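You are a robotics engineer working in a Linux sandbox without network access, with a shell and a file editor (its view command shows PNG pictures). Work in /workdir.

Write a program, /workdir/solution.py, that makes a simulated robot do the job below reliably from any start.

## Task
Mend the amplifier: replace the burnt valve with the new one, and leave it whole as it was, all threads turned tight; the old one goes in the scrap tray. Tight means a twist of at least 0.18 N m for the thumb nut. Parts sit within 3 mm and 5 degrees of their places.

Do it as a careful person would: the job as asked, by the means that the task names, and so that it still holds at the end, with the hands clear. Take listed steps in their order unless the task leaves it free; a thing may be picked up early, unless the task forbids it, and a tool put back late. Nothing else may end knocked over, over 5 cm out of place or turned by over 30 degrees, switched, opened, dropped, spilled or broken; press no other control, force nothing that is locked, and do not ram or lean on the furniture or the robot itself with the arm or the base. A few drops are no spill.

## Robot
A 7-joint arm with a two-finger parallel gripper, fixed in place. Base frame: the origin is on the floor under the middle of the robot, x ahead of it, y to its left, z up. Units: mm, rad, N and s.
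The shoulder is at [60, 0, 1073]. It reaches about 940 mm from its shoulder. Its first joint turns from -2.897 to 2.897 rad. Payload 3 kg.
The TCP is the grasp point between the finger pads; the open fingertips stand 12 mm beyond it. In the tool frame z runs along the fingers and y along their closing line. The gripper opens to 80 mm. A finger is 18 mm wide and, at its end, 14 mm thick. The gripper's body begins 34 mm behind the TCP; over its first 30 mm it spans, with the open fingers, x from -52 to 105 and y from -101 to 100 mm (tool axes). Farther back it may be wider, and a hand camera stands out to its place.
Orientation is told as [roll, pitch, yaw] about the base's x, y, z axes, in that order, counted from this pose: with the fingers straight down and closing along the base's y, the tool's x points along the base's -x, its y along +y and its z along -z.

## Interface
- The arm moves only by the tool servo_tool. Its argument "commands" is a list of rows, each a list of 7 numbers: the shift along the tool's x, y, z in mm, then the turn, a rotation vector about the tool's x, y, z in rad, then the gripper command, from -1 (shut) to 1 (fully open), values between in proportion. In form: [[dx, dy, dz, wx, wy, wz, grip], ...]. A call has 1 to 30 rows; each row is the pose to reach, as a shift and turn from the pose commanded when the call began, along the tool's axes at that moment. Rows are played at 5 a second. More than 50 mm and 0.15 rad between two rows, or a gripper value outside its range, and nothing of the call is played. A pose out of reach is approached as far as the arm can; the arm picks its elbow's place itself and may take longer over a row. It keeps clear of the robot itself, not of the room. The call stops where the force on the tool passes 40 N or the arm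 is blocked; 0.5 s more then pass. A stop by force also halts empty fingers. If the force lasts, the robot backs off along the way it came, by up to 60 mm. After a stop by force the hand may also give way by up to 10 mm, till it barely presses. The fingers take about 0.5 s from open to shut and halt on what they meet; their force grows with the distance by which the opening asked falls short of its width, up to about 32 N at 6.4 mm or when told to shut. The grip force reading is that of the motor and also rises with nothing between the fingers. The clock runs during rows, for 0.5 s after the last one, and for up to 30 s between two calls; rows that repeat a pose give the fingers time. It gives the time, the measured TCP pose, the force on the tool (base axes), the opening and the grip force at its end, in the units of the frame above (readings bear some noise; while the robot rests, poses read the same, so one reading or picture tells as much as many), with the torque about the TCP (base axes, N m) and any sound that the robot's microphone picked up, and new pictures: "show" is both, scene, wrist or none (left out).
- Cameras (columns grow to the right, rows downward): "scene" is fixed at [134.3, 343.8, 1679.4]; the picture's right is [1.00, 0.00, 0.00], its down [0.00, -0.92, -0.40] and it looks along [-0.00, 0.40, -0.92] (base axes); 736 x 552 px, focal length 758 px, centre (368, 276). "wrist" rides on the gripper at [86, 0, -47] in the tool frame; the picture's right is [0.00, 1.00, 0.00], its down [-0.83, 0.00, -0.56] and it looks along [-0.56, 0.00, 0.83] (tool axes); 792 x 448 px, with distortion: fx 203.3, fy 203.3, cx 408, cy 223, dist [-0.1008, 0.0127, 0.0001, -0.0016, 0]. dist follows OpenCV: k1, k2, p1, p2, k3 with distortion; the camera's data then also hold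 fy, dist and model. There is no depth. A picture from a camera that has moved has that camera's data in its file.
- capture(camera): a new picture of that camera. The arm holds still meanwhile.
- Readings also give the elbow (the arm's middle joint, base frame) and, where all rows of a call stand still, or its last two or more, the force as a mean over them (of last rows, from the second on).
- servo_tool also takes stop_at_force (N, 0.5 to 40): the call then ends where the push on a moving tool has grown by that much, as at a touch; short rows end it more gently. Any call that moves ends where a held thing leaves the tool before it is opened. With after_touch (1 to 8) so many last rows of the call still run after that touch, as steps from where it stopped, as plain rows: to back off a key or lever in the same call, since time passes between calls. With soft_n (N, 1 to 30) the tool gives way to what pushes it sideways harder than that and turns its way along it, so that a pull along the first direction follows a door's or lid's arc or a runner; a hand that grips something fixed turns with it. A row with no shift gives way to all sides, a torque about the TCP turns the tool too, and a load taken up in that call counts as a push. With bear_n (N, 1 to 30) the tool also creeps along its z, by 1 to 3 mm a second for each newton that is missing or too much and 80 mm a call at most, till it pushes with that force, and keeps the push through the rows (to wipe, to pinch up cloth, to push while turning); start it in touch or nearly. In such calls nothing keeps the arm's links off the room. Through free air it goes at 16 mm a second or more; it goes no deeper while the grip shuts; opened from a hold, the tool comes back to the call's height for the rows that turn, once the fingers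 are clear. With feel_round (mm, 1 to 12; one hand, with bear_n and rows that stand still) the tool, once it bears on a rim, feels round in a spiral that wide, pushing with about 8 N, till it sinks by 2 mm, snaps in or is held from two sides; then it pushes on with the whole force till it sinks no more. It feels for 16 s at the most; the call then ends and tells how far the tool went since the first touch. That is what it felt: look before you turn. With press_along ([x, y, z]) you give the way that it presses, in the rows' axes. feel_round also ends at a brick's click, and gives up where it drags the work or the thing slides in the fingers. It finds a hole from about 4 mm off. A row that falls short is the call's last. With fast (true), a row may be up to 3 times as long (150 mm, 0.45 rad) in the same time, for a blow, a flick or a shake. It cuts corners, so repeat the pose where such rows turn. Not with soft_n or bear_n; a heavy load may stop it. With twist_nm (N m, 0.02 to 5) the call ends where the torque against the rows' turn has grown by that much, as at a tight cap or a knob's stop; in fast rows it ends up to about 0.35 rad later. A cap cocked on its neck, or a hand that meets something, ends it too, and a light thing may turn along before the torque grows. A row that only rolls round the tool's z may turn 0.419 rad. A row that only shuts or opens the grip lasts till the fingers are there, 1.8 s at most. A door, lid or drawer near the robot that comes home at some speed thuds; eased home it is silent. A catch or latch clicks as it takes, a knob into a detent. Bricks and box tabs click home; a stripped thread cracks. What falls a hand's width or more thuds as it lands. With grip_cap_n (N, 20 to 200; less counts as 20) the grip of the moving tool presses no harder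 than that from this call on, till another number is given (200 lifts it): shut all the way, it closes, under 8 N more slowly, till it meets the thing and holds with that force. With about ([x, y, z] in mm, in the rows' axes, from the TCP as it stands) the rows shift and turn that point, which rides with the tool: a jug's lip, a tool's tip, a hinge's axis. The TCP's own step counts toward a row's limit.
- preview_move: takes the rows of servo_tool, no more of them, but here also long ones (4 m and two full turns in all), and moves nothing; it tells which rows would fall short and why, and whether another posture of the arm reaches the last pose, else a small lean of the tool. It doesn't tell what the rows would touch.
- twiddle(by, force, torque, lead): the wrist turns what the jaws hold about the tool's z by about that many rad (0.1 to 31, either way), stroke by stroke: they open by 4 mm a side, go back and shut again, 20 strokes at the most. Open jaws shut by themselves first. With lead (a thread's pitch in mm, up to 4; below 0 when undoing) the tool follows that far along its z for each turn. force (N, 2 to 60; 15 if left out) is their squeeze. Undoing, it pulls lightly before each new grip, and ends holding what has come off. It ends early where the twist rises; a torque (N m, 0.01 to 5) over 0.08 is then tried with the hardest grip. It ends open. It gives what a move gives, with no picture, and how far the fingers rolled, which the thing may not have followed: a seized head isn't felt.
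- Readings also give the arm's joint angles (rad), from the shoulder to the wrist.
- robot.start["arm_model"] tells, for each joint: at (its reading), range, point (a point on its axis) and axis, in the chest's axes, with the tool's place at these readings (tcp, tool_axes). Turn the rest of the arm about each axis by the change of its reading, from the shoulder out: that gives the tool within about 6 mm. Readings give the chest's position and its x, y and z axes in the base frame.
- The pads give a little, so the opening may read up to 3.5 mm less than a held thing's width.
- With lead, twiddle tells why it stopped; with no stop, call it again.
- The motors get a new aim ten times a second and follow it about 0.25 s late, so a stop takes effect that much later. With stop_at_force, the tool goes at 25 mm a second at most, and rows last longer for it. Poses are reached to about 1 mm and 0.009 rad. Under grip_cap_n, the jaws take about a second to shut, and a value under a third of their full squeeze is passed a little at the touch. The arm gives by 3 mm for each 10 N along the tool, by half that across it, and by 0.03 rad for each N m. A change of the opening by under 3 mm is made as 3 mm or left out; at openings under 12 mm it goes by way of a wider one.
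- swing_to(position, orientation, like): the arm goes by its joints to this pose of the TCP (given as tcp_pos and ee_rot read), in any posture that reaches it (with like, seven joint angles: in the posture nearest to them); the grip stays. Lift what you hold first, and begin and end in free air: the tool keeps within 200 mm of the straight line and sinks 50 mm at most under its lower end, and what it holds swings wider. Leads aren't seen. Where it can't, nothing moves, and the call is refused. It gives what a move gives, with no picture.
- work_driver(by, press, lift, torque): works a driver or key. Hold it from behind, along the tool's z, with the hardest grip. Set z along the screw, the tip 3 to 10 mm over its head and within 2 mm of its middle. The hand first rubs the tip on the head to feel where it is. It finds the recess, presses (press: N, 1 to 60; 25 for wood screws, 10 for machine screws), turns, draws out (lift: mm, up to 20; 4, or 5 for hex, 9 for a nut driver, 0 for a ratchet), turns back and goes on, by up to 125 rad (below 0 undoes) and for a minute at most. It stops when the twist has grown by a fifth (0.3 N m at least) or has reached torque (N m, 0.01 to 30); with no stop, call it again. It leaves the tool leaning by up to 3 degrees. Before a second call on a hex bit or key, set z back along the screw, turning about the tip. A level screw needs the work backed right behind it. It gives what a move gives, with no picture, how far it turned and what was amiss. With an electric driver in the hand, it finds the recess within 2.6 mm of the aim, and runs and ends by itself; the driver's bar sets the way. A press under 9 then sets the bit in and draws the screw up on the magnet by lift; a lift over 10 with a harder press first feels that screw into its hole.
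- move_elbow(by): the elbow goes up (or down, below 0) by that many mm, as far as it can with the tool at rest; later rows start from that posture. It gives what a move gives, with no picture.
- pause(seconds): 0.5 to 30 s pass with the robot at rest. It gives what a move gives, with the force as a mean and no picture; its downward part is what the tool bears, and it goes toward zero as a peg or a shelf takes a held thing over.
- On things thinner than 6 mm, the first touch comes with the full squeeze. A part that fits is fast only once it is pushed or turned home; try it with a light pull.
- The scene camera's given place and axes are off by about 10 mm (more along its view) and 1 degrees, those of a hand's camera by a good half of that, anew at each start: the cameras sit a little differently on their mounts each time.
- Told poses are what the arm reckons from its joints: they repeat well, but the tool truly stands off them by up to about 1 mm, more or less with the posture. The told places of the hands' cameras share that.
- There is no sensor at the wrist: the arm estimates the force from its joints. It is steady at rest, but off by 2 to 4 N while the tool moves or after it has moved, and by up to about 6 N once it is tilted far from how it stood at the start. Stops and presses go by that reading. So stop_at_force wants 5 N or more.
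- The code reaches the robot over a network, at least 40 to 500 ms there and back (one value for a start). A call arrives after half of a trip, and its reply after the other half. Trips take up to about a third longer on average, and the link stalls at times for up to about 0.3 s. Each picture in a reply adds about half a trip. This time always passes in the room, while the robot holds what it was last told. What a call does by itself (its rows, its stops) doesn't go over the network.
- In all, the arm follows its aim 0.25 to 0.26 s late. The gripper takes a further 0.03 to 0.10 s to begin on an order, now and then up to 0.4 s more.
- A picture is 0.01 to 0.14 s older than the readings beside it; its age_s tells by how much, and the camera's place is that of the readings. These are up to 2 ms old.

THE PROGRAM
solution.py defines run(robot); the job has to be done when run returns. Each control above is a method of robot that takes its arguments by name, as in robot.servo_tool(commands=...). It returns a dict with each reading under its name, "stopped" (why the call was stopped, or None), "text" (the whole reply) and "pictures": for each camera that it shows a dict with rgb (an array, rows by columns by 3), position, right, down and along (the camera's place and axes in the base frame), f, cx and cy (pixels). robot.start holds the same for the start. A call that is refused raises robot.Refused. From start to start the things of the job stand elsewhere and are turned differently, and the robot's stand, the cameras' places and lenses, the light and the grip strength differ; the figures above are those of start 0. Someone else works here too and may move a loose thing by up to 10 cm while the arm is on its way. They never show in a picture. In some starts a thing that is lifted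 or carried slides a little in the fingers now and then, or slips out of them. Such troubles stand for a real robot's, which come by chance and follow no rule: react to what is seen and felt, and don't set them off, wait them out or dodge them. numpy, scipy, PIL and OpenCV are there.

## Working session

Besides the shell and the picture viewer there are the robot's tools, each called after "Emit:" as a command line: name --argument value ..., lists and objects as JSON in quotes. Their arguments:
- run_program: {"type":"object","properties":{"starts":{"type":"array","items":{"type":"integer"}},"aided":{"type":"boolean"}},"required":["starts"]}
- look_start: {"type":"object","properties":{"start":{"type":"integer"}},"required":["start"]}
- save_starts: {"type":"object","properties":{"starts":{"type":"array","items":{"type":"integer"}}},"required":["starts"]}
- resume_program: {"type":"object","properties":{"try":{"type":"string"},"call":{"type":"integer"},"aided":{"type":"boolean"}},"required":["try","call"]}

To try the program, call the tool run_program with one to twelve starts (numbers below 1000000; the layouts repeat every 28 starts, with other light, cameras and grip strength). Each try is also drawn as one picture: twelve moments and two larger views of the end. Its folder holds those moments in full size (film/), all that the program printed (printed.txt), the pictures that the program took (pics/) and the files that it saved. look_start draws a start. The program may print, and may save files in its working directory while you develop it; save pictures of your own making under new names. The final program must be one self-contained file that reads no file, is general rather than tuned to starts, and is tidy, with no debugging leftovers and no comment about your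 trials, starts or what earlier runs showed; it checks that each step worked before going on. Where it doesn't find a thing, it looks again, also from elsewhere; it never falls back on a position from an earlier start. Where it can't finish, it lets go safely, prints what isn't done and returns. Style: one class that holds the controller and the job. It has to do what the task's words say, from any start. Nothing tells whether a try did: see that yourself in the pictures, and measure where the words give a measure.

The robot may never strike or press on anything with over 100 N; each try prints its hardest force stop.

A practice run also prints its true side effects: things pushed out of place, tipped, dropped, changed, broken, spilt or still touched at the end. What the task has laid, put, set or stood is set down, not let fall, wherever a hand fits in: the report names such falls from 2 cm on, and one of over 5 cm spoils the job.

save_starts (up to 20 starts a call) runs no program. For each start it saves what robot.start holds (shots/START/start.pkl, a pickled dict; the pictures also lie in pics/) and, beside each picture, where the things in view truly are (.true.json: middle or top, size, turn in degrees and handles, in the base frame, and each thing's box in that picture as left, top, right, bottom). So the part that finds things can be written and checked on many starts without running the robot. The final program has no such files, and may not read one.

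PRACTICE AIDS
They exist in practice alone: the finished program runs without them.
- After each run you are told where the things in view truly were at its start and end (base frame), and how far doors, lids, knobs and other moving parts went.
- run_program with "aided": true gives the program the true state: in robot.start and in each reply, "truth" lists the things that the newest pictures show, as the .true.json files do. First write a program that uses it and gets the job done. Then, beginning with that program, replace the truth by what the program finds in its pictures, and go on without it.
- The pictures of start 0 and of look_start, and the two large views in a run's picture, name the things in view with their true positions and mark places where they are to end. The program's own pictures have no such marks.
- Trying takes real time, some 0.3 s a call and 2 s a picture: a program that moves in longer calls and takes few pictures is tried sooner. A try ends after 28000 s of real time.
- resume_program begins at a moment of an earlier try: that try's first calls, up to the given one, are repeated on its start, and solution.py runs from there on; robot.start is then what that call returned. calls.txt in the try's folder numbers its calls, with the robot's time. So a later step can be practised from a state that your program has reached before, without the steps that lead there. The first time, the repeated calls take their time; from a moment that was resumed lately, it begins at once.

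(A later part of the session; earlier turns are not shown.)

Emit:
run_program --starts '[98,99,100,101,102,103,104,105,106,107]' --aided true

```text
start 98: the program ran to its end; ended at 909 s after 331 calls; force stops 0; side effects: none; picture: runs/069_start98/film.png
truly, at the start (base frame, mm): valve cage middle [606.0, 360.0, 844.0], turned -90.0 degrees; rectifier middle [606.0, 396.0, 828.0], turned -90.0 degrees; new valve middle [444.0, 266.0, 755.0], turned 114.0 degrees; thumb nut middle [606.0, 360.0, 898.0], turned -90.0 degrees; burnt valve middle [606.0, 324.0, 833.0], turned -90.0 degrees; scrap top [653.0, 105.0, 744.0], turned -90.0 degrees; machine head middle [479.0, -127.0, 764.0], turned -98.0 degrees; valve holder middle [508.0, 140.0, 749.0], turned -90.0 degrees; machine head middle [479.0, -200.0, 764.0], turned -85.0 degrees
truly, at the end (base frame, mm): valve cage middle [606.0, 361.0, 844.0], turned -90.0 degrees; rectifier middle [606.0, 396.0, 828.0], turned -90.0 degrees; new valve middle [606.0, 325.0, 833.0], turned -136.0 degrees; thumb nut middle [606.0, 360.0, 898.0], turned -108.0 degrees; burnt valve middle [651.0, 116.0, 759.0], turned 159.0 degrees; scrap top [653.0, 105.0, 744.0], turned -90.0 degrees; amplifier chassis middle [640.0, 360.0, 821.0], turned -90.0 degrees; valve holder middle [508.0, 140.0, 749.0], turned -90.0 degrees; scrap tray middle [653.0, 105.0, 755.0], turned -90.0 degrees; leaflet middle [955.0, 302.0, 873.0], turned -91.0 degrees
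alve share 0.96 moved [1.3,0.0,-0.2] [0.0,-0.3,0.0] w 26.9 err [0.6,-1.3,1.6] tilt 0 vs 0.1
   189 feel True at [37.7,-0.8,115.0] goal [37.8,-1.2,109.2] F [1.4, 2.9, -1.5]
   ! 199 servo_tool None ['heard: snap'] [605.4, 323.9, 849.9] 26.9
   199 push_valve True [37.2,-0.3,109.0] F [0.7, 4.5, 11.5]
   200 let_go tool [37.3,-0.4,109.1]
201 t601 > take_cage []
201 t601 > locate ['cage']
   208 spot cage [-84.5,-114.7,-0.2] err [-0.4,-0.3,0.7] tilt 0 vs 0.0
   212 confirm cage share 0.94 err [-0.5,-0.2,0.6] tilt 0 vs 0.0
   217 feel False at [-85.0,-114.7,76.9] goal [-84.7,-114.6,76.7] F [-0.2, 1.3, 1.0]
   219 measure_load cage share 0.84 moved [-0.0,0.0,-0.2] [0.0,-0.2,0.0] w 54.1 err [-0.8,-0.1,0.8] tilt 0 vs 0.2
221 t628 > fit_cage []
   222 measure_load cage share 0.72 moved [-0.2,0.0,-1.2] [0.0,0.5,0.0] w 54.1 err [-0.7,-0.5,2.0] tilt 0 vs 0.3
   225 measure_load cage share 0.93 moved [0.6,0.0,0.8] [0.0,-0.8,0.0] w 54.1 err [-0.9,-0.3,1.6] tilt 0 vs 0.9
   230 feel False at [-0.3,0.4,154.7] goal [-0.2,-0.3,155.1] F [0.1, 2.8, -2.1]
   237 feel False at [-0.2,-0.2,134.7] goal [-0.2,-0.3,131.1] F [1.1, 1.4, 3.9]
   237 settle_cage True [-0.2,-0.2,134.7] goal [-0.2,-0.3,135.1]
   238 let_go tool [-0.2,-0.2,134.6]
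239 t655 > take_nut []
239 t655 > locate ['nut']
   247 spot nut [-25.4,-134.8,-0.2] err [-1.2,-0.2,0.7] tilt 0 vs 0.0
   252 confirm nut share 0.98 err [-1.3,-0.1,0.4] tilt 0 vs 0.0
   255 feel False at [-25.5,-134.8,16.5] goal [-25.5,-134.7,16.5] F [0.3, 1.7, 0.2]
258 t682 > fit_nut []
   262 measure_load nut share 0.77 moved [0.0,0.0,0.3] [0.0,-0.5,0.0] w 25.2 err [-0.7,-0.2,0.5] tilt 0 vs 0.3
   268 feel True at [0.2,-0.0,171.4] goal [0.2,-0.2,167.0] F [0.9, -0.6, 1.9]
   269 twiddle [-0.0,0.0,169.8] ('', 12.497) w 38.8
   272 twiddle [0.2,-0.1,166.2] ('', 12.497) w 39.1
   275 twiddle [-0.1,0.1,166.2] ('', 12.497) w 39.1
   ! 281 twiddle the twist at the wrist rose to the torque asked for [] [605.4, 361.3, 909.1] 39.8
   281 twiddle [-0.2,-0.2,168.2] ('the twist at the wrist rose to the torque asked for', 0.733) w 39.8
281 t868 > tighten_nut []
   307 stroke mean 0.055 max 0.163
   329 stroke mean 0.353 max 0.473
END calls 331 time 909.4 cpu 155 side -35 [0.26,0.58,0.14,2.19,2.49,1.08,0.16]

SUMMARY ['DROP burnt valve [37.0,-0.0,59.0]', 'DROP new valve [287.0,-133.0,129.0]', "155:! 155 servo_tool None ['heard: thud'] [517.6, 28.9, 868.6] 33.0", '156:Trouble: the new valve slipped out of the fingers.'] fitted ['cage', 'new valve', 'nut'] True

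start 99: the program ran to its end; ended at 1748 s after 411 calls; force stops 0; side effects: va burnt was dropped, not set down; picture: runs/069_start99/film.png
truly, at the start (base frame, mm): valve cage middle [139.0, 577.0, 844.0], turned -45.0 degrees; rectifier middle [113.0, 602.0, 828.0], turned -45.0 degrees; new valve middle [34.0, 539.0, 755.0], turned -118.0 degrees; thumb nut middle [139.0, 577.0, 898.0], turned -45.0 degrees; burnt valve middle [164.0, 552.0, 833.0], turned -45.0 degrees; scrap top [352.0, 430.0, 744.0], turned -45.0 degrees; scrap tray middle [352.0, 430.0, 755.0], turned -45.0 degrees; valve holder middle [225.0, 352.0, 749.0], turned -45.0 degrees; leaflet middle [414.0, 679.0, 873.0], turned -44.0 degrees; machine head middle [393.0, 143.0, 764.0], turned -53.0 degrees; machine head middle [445.0, 91.0, 764.0], turned -40.0 degrees
truly, at the end (base frame, mm): valve cage middle [337.0, 246.0, 786.0], turned -134.0 degrees; rectifier middle [113.0, 602.0, 828.0], turned -45.0 degrees; new valve middle [34.0, 539.0, 755.0], turned -118.0 degrees; thumb nut middle [111.0, 414.0, 748.0], turned 137.0 degrees; burnt valve middle [202.0, 591.0, 813.0], turned -62.0 degrees; scrap top [352.0, 430.0, 744.0], turned -45.0 degrees; amplifier chassis middle [163.0, 601.0, 821.0], turned -45.0 degrees; leaflet middle [414.0, 679.0, 873.0], turned -44.0 degrees; valve holder middle [225.0, 352.0, 749.0], turned -45.0 degrees; scrap tray middle [352.0, 430.0, 755.0], turned -45.0 degrees
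.0] err [1.2,-55.5,-27.0] tilt 92 vs 0.4
   370 spot burnt valve None
   372 spot burnt valve [36.6,-0.1,0.0] err [1.1,-54.7,-27.0] tilt 92 vs 0.4
   372 spot burnt valve None
   375 spot burnt valve [26.1,8.8,75.1] err [-10.0,-0.7,1.0] tilt 92 vs 92.0
   379 spot burnt valve None
   381 spot burnt valve None
   383 spot burnt valve None
Trouble: the burnt valve was not found.
383 t1609 > recover []
385 t1620 > survey []
   390 spot cage [375.3,-94.3,-0.3] err [0.6,-0.1,0.2] tilt 0 vs 0.0
   390 spot tray [256.0,47.9,0.1] err [0.5,1.1,0.6] tilt None vs 0.0
   390 spot holder [219.9,-98.3,-0.0] err [-0.7,-0.1,0.5] tilt 0 vs 0.0
   390 spot new valve [-93.1,-105.4,16.8] err [-1.1,-0.3,0.7] tilt 92 vs 92.0
   390 spot burnt valve None
   390 spot nut [96.0,-141.7,3.5] err [0.0,-2.2,2.4] tilt 0 vs 37.2
390 t1630 > take_valve []
390 t1630 > locate ['burnt valve']
   390 spot burnt valve None
   394 spot burnt valve None
   396 spot burnt valve [36.3,-0.1,0.0] err [0.7,-54.7,-27.0] tilt 92 vs 0.4
   396 spot burnt valve None
   398 spot burnt valve [36.5,-0.8,-0.0] err [1.1,-55.4,-27.0] tilt 92 vs 0.4
   398 spot burnt valve None
   401 spot burnt valve [26.9,9.0,75.1] err [-9.9,-0.5,1.0] tilt 92 vs 92.0
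   405 spot burnt valve None
   407 spot burnt valve [41.7,1.9,0.1] err [6.3,-52.8,-26.9] tilt 92 vs 0.4
   407 spot burnt valve None
   409 spot burnt valve None
Trouble: the burnt valve was not found.
Not done: the burnt valve is not in the tray, the new valve is not fitted, the cage is not fitted, the nut is not fitted
END calls 411 time 1747.7 cpu 891 side -35 [1.07,0.46,0.15,2.44,2.57,1.19,0.07]

SUMMARY ['DROP burnt valve [37.0,-1.0,146.0]', "112:! 112 servo_tool None ['heard: thud'] [163.4, 551.5, 952.1] 32.5", '113:Trouble: the burnt valve slipped out of the fingers.', '137:Trouble: the burnt valve was not found.', '160:Trouble: the burnt valve was not found.', '186:Trouble: the burnt valve was not found.', '209:Trouble: the burnt valve was not found.', '232:Trouble: the burnt valve was not found.', '260:Trouble: the burnt valve was not found.', '283:Trouble: the burnt valve was not found.', '308:Trouble: the burnt valve was not found.', '331:Trouble: the burnt valve was not found.', '357:Trouble: the burnt valve was not found.', '383:Trouble: the burnt valve was not found.', '409:Trouble: the burnt valve was not found.', '411:the burnt valve is not in the tray, the new valve is not fitted, the cage is not fitted, the nut is not fitted'] fitted [] False

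start 100: the program ran to its end; ended at 2290 s after 631 calls; force stops 0; side effects: va burnt was dropped, not set down; picture: runs/069_start100/film.png
truly, at the start (base frame, mm): valve cage middle [90.0, 656.0, 844.0], turned 0.0 degrees; rectifier middle [54.0, 656.0, 828.0], turned 0.0 degrees; new valve middle [149.0, 535.0, 755.0], turned -15.0 degrees; thumb nut middle [90.0, 656.0, 898.0], turned 0.0 degrees; burnt valve middle [126.0, 656.0, 833.0], turned 0.0 degrees; scrap top [345.0, 703.0, 744.0], turned 0.0 degrees; valve holder middle [310.0, 558.0, 749.0], turned 0.0 degrees
truly, at the end (base frame, mm): valve cage middle [91.0, 656.0, 844.0], turned 0.0 degrees; rectifier middle [54.0, 656.0, 828.0], turned 0.0 degrees; new valve middle [125.0, 656.0, 833.0], turned -70.0 degrees; thumb nut middle [334.0, 545.0, 766.0], turned 80.0 degrees; burnt valve middle [372.0, 716.0, 759.0], turned 110.0 degrees; scrap top [345.0, 703.0, 744.0], turned 0.0 degrees; amplifier chassis middle [90.0, 690.0, 821.0], turned 0.0 degrees; valve holder middle [310.0, 558.0, 749.0], turned 0.0 degrees; scrap tray middle [345.0, 703.0, 755.0], turned 0.0 degrees; leaflet middle [243.0, 991.0, 873.0], turned 9.0 degrees
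one
Trouble: the nut was not found.
546 t1884 > recover []
548 t1895 > survey []
   552 spot tray [256.1,47.0,0.2] err [1.5,-0.3,0.4] tilt None vs 0.0
   552 spot holder [219.7,-98.3,0.1] err [0.0,-0.6,0.3] tilt 0 vs 0.0
   552 spot nut None
552 t1902 > search []
552 t1902 > locate ['nut']
   556 spot nut None
   560 spot nut None
   562 spot nut None
   564 spot nut None
   567 spot nut None
   570 spot nut None
   573 spot nut None
Trouble: the nut was not found.
573 t2013 > recover []
575 t2024 > survey []
   579 spot tray [256.2,47.6,0.2] err [1.7,0.3,0.4] tilt None vs 0.0
   579 spot holder [219.7,-97.8,0.2] err [0.1,-0.1,0.4] tilt 0 vs 0.0
   579 spot nut None
579 t2031 > search []
579 t2031 > locate ['nut']
   583 spot nut None
   589 spot nut None
   591 spot nut None
   593 spot nut None
   596 spot nut None
   599 spot nut None
   602 spot nut None
Trouble: the nut was not found.
602 t2146 > recover []
604 t2158 > survey []
   608 spot tray [256.4,47.7,0.1] err [1.8,0.4,0.3] tilt None vs 0.0
   608 spot holder [219.9,-97.8,0.1] err [0.3,-0.1,0.3] tilt 0 vs 0.0
   608 spot nut [249.7,-110.0,21.5] err [1.3,-0.2,2.1] tilt 0 vs 37.2
608 t2166 > take_nut []
608 t2166 > locate ['nut']
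   612 spot nut None
   616 spot nut None
   618 spot nut None
   620 spot nut None
   623 spot nut None
   626 spot nut None
   629 spot nut None
Trouble: the nut was not found.
Not done: the nut is not fitted
END calls 631 time 2289.7 cpu 1012 side -42 [1.2,0.73,0.02,1.91,1.84,1.26,0.48]

SUMMARY ['DROP burnt valve [167.0,64.0,249.0]', "104:! 104 servo_tool None ['heard: thud'] [313.6, 689.4, 978.5] 32.6", '105:Trouble: the burnt valve slipped out of the fingers.', '138:Trouble: the burnt valve was not found.', '172:Trouble: the burnt valve was not found.', '205:Trouble: the burnt valve was not found.', '238:Trouble: the burnt valve was not found.', 'DROP new valve [62.0,-102.0,250.0]', "305:! 305 servo_tool None ['heard: thud'] [203.1, 516.7, 979.1] 32.6", '306:Trouble: the new valve slipped out of the fingers.', 'DROP nut [244.0,-112.0,206.0]', "457:! 457 servo_tool None ['heard: thud'] [333.8, 544.7, 962.3] 31.4", '458:Trouble: the nut slipped out of the fingers.', '488:Trouble: the nut was not found.', '515:Trouble: the nut was not found.', '546:Trouble: the nut was not found.', '573:Trouble: the nut was not found.', '602:Trouble: the nut was not found.', '629:Trouble: the nut was not found.', '631:Not done: the nut is not fitted'] fitted ['cage', 'new valve'] True

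start 101: the program ran to its end; ended at 1725 s after 404 calls; force stops 0; side effects: va burnt was dropped, not set down; picture: runs/069_start101/film.png
truly, at the start (base frame, mm): valve cage middle [310.0, -556.0, 844.0], turned 180.0 degrees; rectifier middle [346.0, -556.0, 828.0], turned -180.0 degrees; new valve middle [89.0, -559.0, 755.0], turned 133.0 degrees; thumb nut middle [310.0, -556.0, 898.0], turned -180.0 degrees; burnt valve middle [274.0, -556.0, 833.0], turned -180.0 degrees; scrap top [232.0, -432.0, 744.0], turned -2.0 degrees; scrap tray middle [232.0, -432.0, 755.0], turned -2.0 degrees
truly, at the end (base frame, mm): valve cage middle [-45.0, -480.0, 786.0], turned 90.0 degrees; rectifier middle [346.0, -555.0, 828.0], turned -180.0 degrees; new valve middle [89.0, -559.0, 755.0], turned 133.0 degrees; thumb nut middle [15.0, -441.0, 748.0], turned -138.0 degrees; burnt valve middle [278.0, -403.0, 775.0], turned 68.0 degrees; scrap top [232.0, -432.0, 744.0], turned -2.0 degrees; amplifier chassis middle [310.0, -590.0, 821.0], turned -180.0 degrees; scrap tray middle [232.0, -432.0, 755.0], turned -2.0 degrees; valve holder middle [90.0, -458.0, 749.0], turned 180.0 degrees; leaflet middle [184.0, -877.0, 873.0], turned 173.0 degrees
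501 > recover []
358 t1510 > survey []
   363 spot cage [355.2,-76.1,0.1] err [-0.1,-0.7,-0.2] tilt 0 vs 0.0
   363 spot tray [77.1,-124.0,0.8] err [-1.2,-0.8,0.5] tilt None vs 0.0
   363 spot holder [219.5,-98.3,0.2] err [-0.7,-1.0,-0.1] tilt 0 vs 0.0
   363 spot new valve [253.0,35.9,16.9] err [0.0,-0.4,-0.0] tilt 92 vs 92.0
   363 spot burnt valve None
   363 spot nut [294.1,-115.5,0.1] err [-1.1,-1.0,-0.2] tilt 0 vs 0.0
363 t1519 > search []
363 t1519 > locate ['burnt valve']
   363 spot burnt valve None
   367 spot burnt valve None
   369 spot burnt valve None
   371 spot burnt valve None
   374 spot burnt valve None
   377 spot burnt valve None
   379 spot burnt valve None
Trouble: the burnt valve was not found.
379 t1599 > recover []
381 t1608 > survey []
   386 spot cage [355.2,-76.1,0.2] err [-0.0,-0.6,-0.1] tilt 0 vs 0.0
   386 spot tray [77.3,-124.1,0.9] err [-0.9,-0.8,0.6] tilt None vs 0.0
   386 spot holder [219.5,-98.3,0.3] err [-0.7,-0.9,0.0] tilt 0 vs 0.0
   386 spot new valve [253.0,35.8,16.9] err [0.1,-0.6,0.0] tilt 92 vs 92.0
   386 spot burnt valve None
   386 spot nut [300.2,-114.2,3.4] err [0.3,-0.7,1.5] tilt 0 vs 37.2
386 t1618 > search []
386 t1618 > locate ['burnt valve']
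   386 spot burnt valve None
   390 spot burnt valve None
   392 spot burnt valve None
   394 spot burnt valve None
   397 spot burnt valve None
   400 spot burnt valve None
   402 spot burnt valve None
Trouble: the burnt valve was not found.
Not done: the burnt valve is not in the tray, the new valve is not fitted, the cage is not fitted, the nut is not fitted
END calls 404 time 1725.1 cpu 827 side -42 [-1.48,0.52,0.1,2.32,2.43,1.16,0.16]

SUMMARY ['DROP nut [0.0,-1.0,188.0]', '56:Trouble: the nut slipped out of the fingers.', 'DROP burnt valve [45.0,-34.0,182.0]', '137:Trouble: the burnt valve slipped out of the fingers.', '162:Trouble: the burnt valve was not found.', '188:Trouble: the burnt valve was not found.', '213:Trouble: the burnt valve was not found.', '236:Trouble: the burnt valve was not found.', '259:Trouble: the burnt valve was not found.', '282:Trouble: the burnt valve was not found.', '305:Trouble: the burnt valve was not found.', '331:Trouble: the burnt valve was not found.', '356:Trouble: the burnt valve was not found.', '379:Trouble: the burnt valve was not found.', '402:Trouble: the burnt valve was not found.', '404:the burnt valve is not in the tray, the new valve is not fitted, the cage is not fitted, the nut is not fitted'] fitted [] False

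start 102: the program ran to its end; ended at 963 s after 326 calls; force stops 0; side effects: va burnt was dropped, not set down; picture: runs/069_start102/film.png
truly, at the start (base frame, mm): valve cage middle [606.0, 260.0, 844.0], turned -90.0 degrees; rectifier middle [606.0, 296.0, 828.0], turned -90.0 degrees; new valve middle [420.0, 11.0, 755.0], turned 65.0 degrees; thumb nut middle [606.0, 260.0, 898.0], turned -90.0 degrees; burnt valve middle [606.0, 224.0, 833.0], turned -90.0 degrees; scrap top [653.0, 5.0, 744.0], turned -90.0 degrees
truly, at the end (base frame, mm): valve cage middle [606.0, 260.0, 844.0], turned -90.0 degrees; rectifier middle [606.0, 296.0, 828.0], turned -90.0 degrees; new valve middle [606.0, 224.0, 833.0], turned -120.0 degrees; thumb nut middle [606.0, 260.0, 898.0], turned 32.0 degrees; burnt valve middle [653.0, 17.0, 759.0], turned 174.0 degrees; scrap top [653.0, 5.0, 744.0], turned -90.0 degrees; amplifier chassis middle [640.0, 260.0, 821.0], turned -90.0 degrees; leaflet middle [863.0, 213.0, 873.0], turned -92.0 degrees; valve holder middle [508.0, 40.0, 749.0], turned -90.0 degrees; scrap tray middle [653.0, 5.0, 755.0], turned -90.0 degrees
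.6] F [0.9, 0.6, 9.6]
   201 let_go tool [37.8,-1.9,108.5]
202 t644 > take_cage []
202 t644 > locate ['cage']
   209 spot cage [-85.3,-135.2,-0.7] err [0.1,-0.7,-0.4] tilt 0 vs 0.0
   213 confirm cage share 0.99 err [0.2,-0.9,-0.5] tilt 0 vs 0.0
   217 feel False at [-85.0,-135.4,76.8] goal [-85.2,-135.4,76.2] F [0.1, -0.2, 0.0]
   219 measure_load cage share 0.95 moved [0.4,0.0,-1.2] [0.0,-0.4,0.0] w 53.9 err [0.5,0.0,0.7] tilt 0 vs 0.4
221 t668 > fit_cage []
   222 measure_load cage share 0.85 moved [0.2,0.0,-0.0] [0.0,-0.1,0.0] w 53.9 err [0.8,-0.1,1.1] tilt 0 vs 0.5
   225 measure_load cage share 0.87 moved [-0.2,0.0,-0.0] [0.0,0.2,0.0] w 53.9 err [0.5,-0.3,-0.2] tilt 0 vs 0.2
   230 feel False at [-0.1,0.0,154.2] goal [-0.2,-0.5,154.6] F [-0.3, 0.8, -1.0]
   237 feel True at [-0.2,-0.3,134.6] goal [-0.2,-0.5,130.6] F [0.7, 0.4, 0.2]
   237 settle_cage True [-0.2,-0.3,134.6] goal [-0.2,-0.5,134.6]
   238 let_go tool [-0.3,-0.4,134.6]
239 t695 > take_nut []
239 t695 > locate ['nut']
   244 spot nut [95.7,-136.0,-0.2] err [0.1,0.1,0.1] tilt 0 vs 0.0
   247 confirm nut share 1.00 err [0.1,0.1,-0.1] tilt 0 vs 0.0
   249 feel False at [95.2,-135.5,16.3] goal [95.7,-135.9,16.6] F [0.1, 0.0, 2.0]
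253 t719 > fit_nut []
   257 measure_load nut share 0.74 moved [0.5,0.0,0.2] [0.0,-0.3,0.0] w 24.9 err [-0.0,-0.2,0.2] tilt 0 vs 0.0
   261 feel True at [-0.1,-0.2,171.4] goal [-0.1,0.1,167.2] F [0.4, 0.5, 0.8]
   262 twiddle [-0.1,0.2,169.7] ('', 12.497) w 38.9
   265 twiddle [-0.3,0.2,165.9] ('', 12.497) w 40.0
   268 twiddle [0.4,-0.5,166.6] ('', 12.497) w 39.7
   ! 274 twiddle the twist at the wrist rose to the torque asked for [] [605.7, 260.1, 907.9] 38.9
   274 twiddle [-0.1,-0.1,167.6] ('the twist at the wrist rose to the torque asked for', 1.955) w 38.9
274 t915 > tighten_nut []
   300 stroke mean -0.120 max -0.083
   324 stroke mean 0.080 max 0.297
END calls 326 time 962.8 cpu 222 side -42 [0.1,0.51,0.11,2.34,2.45,1.16,0.14]

SUMMARY ['DROP nut [96.0,-135.0,220.0]', "56:! 56 servo_tool None ['heard: thud'] [470.9, 163.9, 977.0] 31.0", '57:Trouble: the nut slipped out of the fingers.', 'DROP burnt valve [201.0,52.0,243.0]', "108:! 108 servo_tool None ['heard: thud'] [648.2, -4.8, 980.9] 32.8", '109:Trouble: the burnt valve slipped out of the fingers.', 'DROP new valve [274.0,-130.0,160.0]', "153:! 153 servo_tool None ['heard: thud'] [426.7, 22.9, 897.1] 32.8", '154:Trouble: the new valve slipped out of the fingers.'] fitted ['cage', 'new valve', 'nut'] True

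start 103: the program ran to its end; ended at 1569 s after 384 calls; force stops 0; side effects: va burnt was dropped, not set down; picture: runs/069_start103/film.png
truly, at the start (base frame, mm): valve cage middle [139.0, 648.0, 844.0], turned -45.0 degrees; rectifier middle [113.0, 673.0, 828.0], turned -45.0 degrees; new valve middle [302.0, 329.0, 755.0], turned 164.0 degrees; thumb nut middle [139.0, 648.0, 898.0], turned -45.0 degrees; burnt valve middle [164.0, 622.0, 833.0], turned -45.0 degrees; scrap top [352.0, 501.0, 744.0], turned -45.0 degrees; amplifier chassis middle [163.0, 672.0, 821.0], turned -45.0 degrees
truly, at the end (base frame, mm): valve cage middle [-31.0, 655.0, 786.0], turned -134.0 degrees; rectifier middle [113.0, 673.0, 828.0], turned -45.0 degrees; new valve middle [302.0, 329.0, 755.0], turned 164.0 degrees; thumb nut middle [103.0, 514.0, 748.0], turned 135.0 degrees; burnt valve middle [192.0, 593.0, 843.0], turned -57.0 degrees; scrap top [352.0, 501.0, 744.0], turned -45.0 degrees; amplifier chassis middle [163.0, 672.0, 821.0], turned -45.0 degrees; scrap tray middle [352.0, 501.0, 755.0], turned -45.0 degrees; valve holder middle [269.0, 372.0, 749.0], turned -19.0 degrees; leaflet middle [474.0, 827.0, 873.0], turned -44.0 degrees
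] err [0.3,-0.2,0.2] tilt None vs 0.0
   343 spot holder [287.7,-102.7,0.5] err [0.0,0.2,0.5] tilt 0 vs 0.0
   343 spot new valve [324.8,-66.7,16.9] err [-0.9,0.6,0.3] tilt 92 vs 92.0
   343 spot burnt valve None
   343 spot nut [63.6,-118.9,3.5] err [-1.5,0.0,1.9] tilt 0 vs 37.2
343 t1376 > search []
343 t1376 > locate ['burnt valve']
   343 spot burnt valve None
   347 spot burnt valve None
   349 spot burnt valve None
   351 spot burnt valve None
   354 spot burnt valve None
   357 spot burnt valve None
   359 spot burnt valve None
Trouble: the burnt valve was not found.
359 t1459 > recover []
361 t1468 > survey []
   366 spot cage [-125.6,-114.6,-0.7] err [-1.0,-0.2,-0.7] tilt 0 vs 0.0
   366 spot tray [256.0,46.8,0.1] err [0.7,-0.3,0.1] tilt None vs 0.0
   366 spot holder [288.1,-102.8,0.3] err [0.4,0.1,0.3] tilt 0 vs 0.0
   366 spot new valve [325.2,-66.8,16.9] err [-0.6,0.5,0.3] tilt 92 vs 92.0
   366 spot burnt valve None
   366 spot nut [63.8,-120.8,3.4] err [-1.3,-0.9,1.8] tilt 0 vs 37.2
366 t1478 > search []
366 t1478 > locate ['burnt valve']
   366 spot burnt valve None
   370 spot burnt valve None
   372 spot burnt valve None
   374 spot burnt valve None
   377 spot burnt valve None
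   380 spot burnt valve None
   382 spot burnt valve None
Trouble: the burnt valve was not found.
Not done: the burnt valve is not in the tray, the new valve is not fitted, the cage is not fitted, the nut is not fitted
END calls 384 time 1569.4 cpu 823 side -92 [1.65,0.61,-0.04,2.14,-2.19,1.17,-0.3]

SUMMARY ['DROP nut [70.0,-121.0,171.0]', "55:! 55 servo_tool None ['heard: thud'] [102.5, 514.3, 927.8] 30.7", '56:Trouble: the nut slipped out of the fingers.', 'DROP burnt valve [76.0,-1.0,171.0]', "106:! 106 servo_tool None ['heard: thud'] [199.5, 596.4, 975.7] 32.9", '107:Trouble: the burnt valve slipped out of the fingers.', '134:Trouble: the burnt valve was not found.', '160:Trouble: the burnt valve was not found.', '186:Trouble: the burnt valve was not found.', '212:Trouble: the burnt valve was not found.', '238:Trouble: the burnt valve was not found.', '264:Trouble: the burnt valve was not found.', '290:Trouble: the burnt valve was not found.', '313:Trouble: the burnt valve was not found.', '336:Trouble: the burnt valve was not found.', '359:Trouble: the burnt valve was not found.', '382:Trouble: the burnt valve was not found.', '384:the burnt valve is not in the tray, the new valve is not fitted, the cage is not fitted, the nut is not fitted'] fitted [] False

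start 104: the program ran to its end; ended at 1690 s after 439 calls; force stops 0; side effects: va burnt was dropped, not set down; picture: runs/069_start104/film.png
truly, at the start (base frame, mm): valve cage middle [386.0, 612.0, 844.0], turned -45.0 degrees; rectifier middle [361.0, 638.0, 828.0], turned -45.0 degrees; new valve middle [422.0, 350.0, 755.0], turned 141.0 degrees; thumb nut middle [386.0, 612.0, 898.0], turned -45.0 degrees; burnt valve middle [412.0, 587.0, 833.0], turned -45.0 degrees; scrap top [600.0, 465.0, 744.0], turned -45.0 degrees
truly, at the end (base frame, mm): valve cage middle [231.0, 577.0, 786.0], turned -45.0 degrees; rectifier middle [361.0, 638.0, 828.0], turned -45.0 degrees; new valve middle [422.0, 350.0, 755.0], turned 141.0 degrees; thumb nut middle [329.0, 478.0, 748.0], turned -46.0 degrees; burnt valve middle [499.0, 493.0, 755.0], turned 142.0 degrees; scrap top [600.0, 465.0, 744.0], turned -45.0 degrees; amplifier chassis middle [410.0, 637.0, 821.0], turned -45.0 degrees; scrap tray middle [600.0, 465.0, 755.0], turned -45.0 degrees; leaflet middle [731.0, 706.0, 873.0], turned -55.0 degrees; valve holder middle [498.0, 298.0, 749.0], turned -77.0 degrees
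t1444 > recover []
385 t1453 > survey []
   390 spot cage [-85.5,-134.5,-0.2] err [-1.2,-0.1,-0.0] tilt 0 vs 0.0
   390 spot tray [256.2,47.7,0.2] err [0.3,0.4,0.4] tilt None vs 0.0
   390 spot holder [302.0,-143.0,0.1] err [0.2,-0.1,0.3] tilt 0 vs 0.0
   390 spot new valve [223.9,-203.4,16.9] err [-0.4,0.0,0.5] tilt 92 vs 92.0
   390 spot burnt valve None
   390 spot nut [48.5,-135.6,3.4] err [-1.7,0.1,2.0] tilt 0 vs 37.2
390 t1463 > search []
390 t1463 > locate ['burnt valve']
   394 spot burnt valve None
   398 spot burnt valve None
   400 spot burnt valve None
   402 spot burnt valve None
   405 spot burnt valve None
   408 spot burnt valve None
   410 spot burnt valve None
Trouble: the burnt valve was not found.
410 t1550 > recover []
412 t1559 > survey []
   417 spot cage [-85.5,-134.6,-0.2] err [-1.2,-0.3,0.0] tilt 0 vs 0.0
   417 spot tray [255.9,47.3,0.2] err [0.0,0.0,0.4] tilt None vs 0.0
   417 spot holder [301.7,-143.2,0.1] err [-0.1,-0.3,0.3] tilt 0 vs 0.0
   417 spot new valve [223.6,-203.5,17.0] err [-0.7,-0.0,0.6] tilt 92 vs 92.0
   417 spot burnt valve None
   417 spot nut [54.5,-134.8,0.0] err [-0.5,0.3,0.2] tilt 0 vs 0.0
417 t1569 > search []
417 t1569 > locate ['burnt valve']
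   421 spot burnt valve None
   425 spot burnt valve None
   427 spot burnt valve None
   429 spot burnt valve None
   432 spot burnt valve None
   435 spot burnt valve None
   437 spot burnt valve None
Trouble: the burnt valve was not found.
Not done: the burnt valve is not in the tray, the new valve is not fitted, the cage is not fitted, the nut is not fitted
END calls 439 time 1689.6 cpu 850 side -42 [0.79,0.69,0.09,1.97,2.26,1.06,0.33]

SUMMARY ['DROP nut [4.0,-13.0,189.0]', '54:Trouble: the nut slipped out of the fingers.', 'DROP burnt valve [135.0,83.0,240.0]', '138:Trouble: the burnt valve slipped out of the fingers.', '164:Trouble: the burnt valve was not found.', '191:Trouble: the burnt valve was not found.', '218:Trouble: the burnt valve was not found.', '245:Trouble: the burnt valve was not found.', '273:Trouble: the burnt valve was not found.', '300:Trouble: the burnt valve was not found.', '327:Trouble: the burnt valve was not found.', '356:Trouble: the burnt valve was not found.', '383:Trouble: the burnt valve was not found.', '410:Trouble: the burnt valve was not found.', '437:Trouble: the burnt valve was not found.', '439:the burnt valve is not in the tray, the new valve is not fitted, the cage is not fitted, the nut is not fitted'] fitted [] False

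start 105: the program ran to its end; ended at 1300 s after 268 calls; force stops 0; side effects: va burnt was dropped, not set down; picture: runs/069_start105/film.png
truly, at the start (base frame, mm): valve cage middle [315.0, 683.0, 844.0], turned -45.0 degrees; rectifier middle [290.0, 709.0, 828.0], turned -45.0 degrees; new valve middle [418.0, 333.0, 755.0], turned -128.0 degrees; thumb nut middle [315.0, 683.0, 898.0], turned -45.0 degrees; burnt valve middle [341.0, 658.0, 833.0], turned -45.0 degrees; scrap top [529.0, 536.0, 744.0], turned -45.0 degrees; valve holder middle [411.0, 419.0, 749.0], turned -33.0 degrees; amplifier chassis middle [340.0, 707.0, 821.0], turned -45.0 degrees; scrap tray middle [529.0, 536.0, 755.0], turned -45.0 degrees
truly, at the end (base frame, mm): valve cage middle [160.0, 648.0, 786.0], turned -45.0 degrees; rectifier middle [290.0, 709.0, 828.0], turned -45.0 degrees; new valve middle [418.0, 333.0, 755.0], turned -128.0 degrees; thumb nut middle [286.0, 520.0, 748.0], turned -100.0 degrees; burnt valve middle [543.0, 666.0, 755.0], turned 25.0 degrees; scrap top [529.0, 535.0, 744.0], turned -45.0 degrees; leaflet middle [636.0, 769.0, 873.0], turned -34.0 degrees; scrap tray middle [529.0, 535.0, 755.0], turned -45.0 degrees; amplifier chassis middle [340.0, 707.0, 821.0], turned -45.0 degrees; valve holder middle [411.0, 419.0, 749.0], turned -33.0 degrees
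   242 spot burnt valve None
   242 spot nut None
Trouble: the fingers have no room round the burnt valve.
242 t1168 > recover []
244 t1200 > survey []
   249 spot cage [-85.6,-134.5,-0.4] err [-0.7,0.2,0.2] tilt 0 vs 0.0
   249 spot tray [256.0,47.2,0.2] err [0.2,0.7,0.8] tilt None vs 0.0
   249 spot holder [254.4,-119.0,-0.0] err [-0.0,0.0,0.6] tilt 0 vs 0.0
   249 spot new valve [277.1,-158.7,16.8] err [-0.7,-0.2,0.8] tilt 92 vs 92.0
   249 spot burnt valve [215.6,149.3,17.0] err [-2.4,-6.3,1.0] tilt 92 vs 92.0
   249 spot nut [93.8,-129.2,3.6] err [-0.2,2.0,2.5] tilt 0 vs 37.2
249 t1211 > take_valve []
249 t1211 > locate ['burnt valve']
   255 spot burnt valve None
   260 spot burnt valve [216.0,149.2,17.0] err [-2.1,-6.5,1.0] tilt 92 vs 92.0
   266 spot burnt valve [218.2,141.8,16.8] err [0.4,1.0,0.8] tilt 92 vs 92.0
   266 spot cage None
   266 spot tray [255.2,46.6,0.7] err [-0.6,0.1,1.3] tilt None vs 0.0
   266 spot holder [255.0,-120.7,-0.1] err [0.6,-1.7,0.5] tilt 0 vs 0.0
   266 spot new valve [276.2,-160.4,16.9] err [-0.5,1.4,0.9] tilt 92 vs 92.0
   266 spot burnt valve [218.3,142.1,16.6] err [0.4,0.7,0.6] tilt 92 vs 92.0
   266 spot nut None
Trouble: the fingers have no room round the burnt valve.
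Not done: the burnt valve is not in the tray, the new valve is not fitted, the cage is not fitted, the nut is not fitted
END calls 268 time 1299.7 cpu 606 side -42 [0.92,0.73,0.15,1.88,2.42,0.95,0.27]

SUMMARY ['49:Trouble: the nut slipped out of the fingers.', 'DROP burnt valve [85.0,79.0,235.0]', "107:! 107 servo_tool None ['heard: thud'] [375.9, 650.9, 997.6] 33.0", '108:Trouble: the burnt valve slipped out of the fingers.', '119:Trouble: the fingers have no room round the burnt valve.', '130:Trouble: the fingers have no room round the burnt valve.', '141:Trouble: the fingers have no room round the burnt valve.', '161:Trouble: the fingers have no room round the burnt valve.', '172:Trouble: the fingers have no room round the burnt valve.', '194:Trouble: the fingers have no room round the burnt valve.', '205:Trouble: the fingers have no room round the burnt valve.', '216:Trouble: the fingers have no room round the burnt valve.', '229:Trouble: the fingers have no room round the burnt valve.', '242:Trouble: the fingers have no room round the burnt valve.', '266:Trouble: the fingers have no room round the burnt valve.', '268:the burnt valve is not in the tray, the new valve is not fitted, the cage is not fitted, the nut is not fitted'] fitted [] False

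start 106: the program ran to its end; ended at 1782 s after 406 calls; force stops 0; side effects: va burnt was dropped, not set down; picture: runs/069_start106/film.png
truly, at the start (base frame, mm): valve cage middle [506.0, 260.0, 844.0], turned -90.0 degrees; rectifier middle [506.0, 296.0, 828.0], turned -90.0 degrees; new valve middle [356.0, 12.0, 755.0], turned 113.0 degrees; thumb nut middle [506.0, 260.0, 898.0], turned -90.0 degrees; burnt valve middle [506.0, 224.0, 833.0], turned -90.0 degrees; scrap top [553.0, 5.0, 744.0], turned -90.0 degrees; amplifier chassis middle [541.0, 260.0, 821.0], turned -90.0 degrees
truly, at the end (base frame, mm): valve cage middle [371.0, 345.0, 786.0], turned -90.0 degrees; rectifier middle [506.0, 296.0, 828.0], turned -90.0 degrees; new valve middle [356.0, 12.0, 755.0], turned 113.0 degrees; thumb nut middle [370.0, 165.0, 748.0], turned -135.0 degrees; burnt valve middle [541.0, 242.0, 813.0], turned 79.0 degrees; scrap top [553.0, 5.0, 744.0], turned -90.0 degrees; amplifier chassis middle [540.0, 260.0, 821.0], turned -90.0 degrees; scrap tray middle [553.0, 5.0, 755.0], turned -90.0 degrees; leaflet middle [801.0, 106.0, 873.0], turned -96.0 degrees; valve holder middle [421.0, -30.0, 749.0], turned -118.0 degrees
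23.6,-18.9,-35.3] tilt 92 vs 36.7
   366 spot burnt valve None
   368 spot burnt valve None
   370 spot burnt valve [38.3,-20.0,74.9] err [16.0,-9.4,1.3] tilt 92 vs 92.0
   374 spot burnt valve None
   376 spot burnt valve None
   379 spot burnt valve None
   381 spot burnt valve [44.0,44.5,0.2] err [19.2,-16.6,-35.3] tilt 92 vs 36.7
   381 spot burnt valve None
Trouble: the burnt valve was not found.
381 t1642 > recover []
383 t1654 > survey []
   388 spot cage [-86.1,-134.8,-0.4] err [-1.1,0.3,0.6] tilt 0 vs 0.0
   388 spot tray [255.7,47.3,0.0] err [0.3,1.1,1.0] tilt None vs 0.0
   388 spot holder [290.5,-85.1,-0.3] err [0.3,0.8,0.7] tilt 0 vs 0.0
   388 spot new valve [231.1,-107.9,16.5] err [0.1,0.8,0.9] tilt 92 vs 92.0
   388 spot burnt valve [59.0,38.4,0.1] err [28.2,-20.5,-35.4] tilt 92 vs 36.7
   388 spot nut [89.1,-135.5,3.5] err [-1.1,0.9,2.8] tilt 0 vs 37.2
388 t1666 > take_valve []
388 t1666 > locate ['burnt valve']
   388 spot burnt valve None
   392 spot burnt valve [49.3,42.1,0.1] err [24.2,-18.9,-35.4] tilt 92 vs 36.7
   392 spot burnt valve None
   394 spot burnt valve None
   396 spot burnt valve [65.2,28.7,0.2] err [26.0,-23.6,-35.3] tilt 92 vs 36.7
   396 spot burnt valve None
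   399 spot burnt valve None
   402 spot burnt valve None
   404 spot burnt valve [45.1,44.1,0.2] err [19.7,-16.8,-35.3] tilt 92 vs 36.7
   404 spot burnt valve None
Trouble: the burnt valve was not found.
Not done: the burnt valve is not in the tray, the new valve is not fitted, the cage is not fitted, the nut is not fitted
END calls 406 time 1781.8 cpu 890 side -35 [0.15,0.39,0.07,2.6,2.37,1.3,0.09]

SUMMARY ['DROP burnt valve [76.0,42.0,182.0]', "106:! 106 servo_tool None ['heard: thud'] [514.2, 204.4, 974.9] 32.8", '107:Trouble: the burnt valve slipped out of the fingers.', '133:Trouble: the burnt valve was not found.', '159:Trouble: the burnt valve was not found.', '182:Trouble: the burnt valve was not found.', '205:Trouble: the burnt valve was not found.', '231:Trouble: the burnt valve was not found.', '257:Trouble: the burnt valve was not found.', '283:Trouble: the burnt valve was not found.', '309:Trouble: the burnt valve was not found.', '332:Trouble: the burnt valve was not found.', '355:Trouble: the burnt valve was not found.', '381:Trouble: the burnt valve was not found.', '404:Trouble: the burnt valve was not found.', '406:the burnt valve is not in the tray, the new valve is not fitted, the cage is not fitted, the nut is not fitted'] fitted [] False

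start 107: the program ran to its end; ended at 1704 s after 426 calls; force stops 0; side effects: va nut on the floor; picture: runs/069_start107/film.png
truly, at the start (base frame, mm): valve cage middle [556.0, 410.0, 844.0], turned -90.0 degrees; rectifier middle [556.0, 446.0, 828.0], turned -90.0 degrees; new valve middle [580.0, 108.0, 755.0], turned 158.0 degrees; thumb nut middle [556.0, 410.0, 898.0], turned -90.0 degrees; burnt valve middle [556.0, 374.0, 833.0], turned -90.0 degrees; scrap top [675.0, 91.0, 744.0], turned -95.0 degrees; valve holder middle [533.0, 137.0, 749.0], turned -95.0 degrees; machine head middle [429.0, -77.0, 764.0], turned -98.0 degrees; amplifier chassis middle [590.0, 410.0, 821.0], turned -90.0 degrees
truly, at the end (base frame, mm): valve cage middle [556.0, 410.0, 844.0], turned -90.0 degrees; rectifier middle [556.0, 446.0, 828.0], turned -90.0 degrees; new valve middle [580.0, 108.0, 755.0], turned 158.0 degrees; burnt valve middle [556.0, 374.0, 833.0], turned -90.0 degrees; scrap top [675.0, 91.0, 744.0], turned -95.0 degrees; amplifier chassis middle [590.0, 410.0, 821.0], turned -90.0 degrees; valve holder middle [533.0, 137.0, 749.0], turned -95.0 degrees; leaflet middle [907.0, 261.0, 873.0], turned -95.0 degrees; scrap tray middle [675.0, 91.0, 755.0], turned -95.0 degrees
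321.3,118.7,0.1] err [1.4,0.2,1.2] tilt None vs 0.0
   341 spot holder [273.7,-22.9,-0.1] err [0.1,0.5,1.0] tilt 0 vs 0.0
   341 spot new valve [265.2,48.8,16.8] err [0.2,-0.0,1.3] tilt 92 vs 92.0
   341 spot nut None
341 t1384 > search []
341 t1384 > locate ['nut']
   347 spot nut None
   352 spot nut None
   354 spot nut None
   356 spot nut None
   359 spot nut None
   362 spot nut None
   364 spot nut None
Trouble: the nut was not found.
364 t1477 > recover []
366 t1484 > survey []
   371 spot tray [321.4,118.8,0.2] err [1.4,0.3,1.3] tilt None vs 0.0
   371 spot holder [273.6,-22.9,-0.0] err [-0.0,0.5,1.1] tilt 0 vs 0.0
   371 spot new valve [265.0,48.7,16.9] err [0.2,0.0,1.4] tilt 92 vs 92.0
   371 spot nut None
371 t1496 > search []
371 t1496 > locate ['nut']
   377 spot nut None
   382 spot nut None
   384 spot nut None
   386 spot nut None
   389 spot nut None
   392 spot nut None
   394 spot nut None
Trouble: the nut was not found.
394 t1589 > recover []
396 t1597 > survey []
   401 spot tray [321.4,119.1,0.1] err [1.4,0.6,1.2] tilt None vs 0.0
   401 spot holder [273.6,-22.8,-0.1] err [-0.0,0.6,1.0] tilt 0 vs 0.0
   401 spot new valve [264.9,48.8,16.8] err [0.1,0.2,1.4] tilt 92 vs 92.0
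   401 spot nut None
401 t1607 > search []
401 t1607 > locate ['nut']
   407 spot nut None
   412 spot nut None
   414 spot nut None
   416 spot nut None
   419 spot nut None
   422 spot nut None
   424 spot nut None
Trouble: the nut was not found.
Not done: the burnt valve is not in the tray, the new valve is not fitted, the cage is not fitted, the nut is not fitted
END calls 426 time 1703.7 cpu 727 side -92 [0.91,0.6,-0.05,2.16,-2.15,1.18,-0.31]

SUMMARY ['DROP nut [41.0,-58.0,195.0]', "62:! 62 servo_tool None ['heard: thud'] [498.3, 370.2, 953.5] 31.3", "63:! 63 servo_tool None ['heard: thud'] [498.3, 370.2, 953.5] 20.4", '63:Trouble: the nut slipped out of the fingers.', '92:Trouble: the nut was not found.', '123:Trouble: the nut was not found.', '153:Trouble: the nut was not found.', '183:Trouble: the nut was not found.', '213:Trouble: the nut was not found.', '243:Trouble: the nut was not found.', '273:Trouble: the nut was not found.', '303:Trouble: the nut was not found.', '334:Trouble: the nut was not found.', '364:Trouble: the nut was not found.', '394:Trouble: the nut was not found.', '424:Trouble: the nut was not found.', '426:the burnt valve is not in the tray, the new valve is not fitted, the cage is not fitted, the nut is not fitted'] fitted [] False
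```

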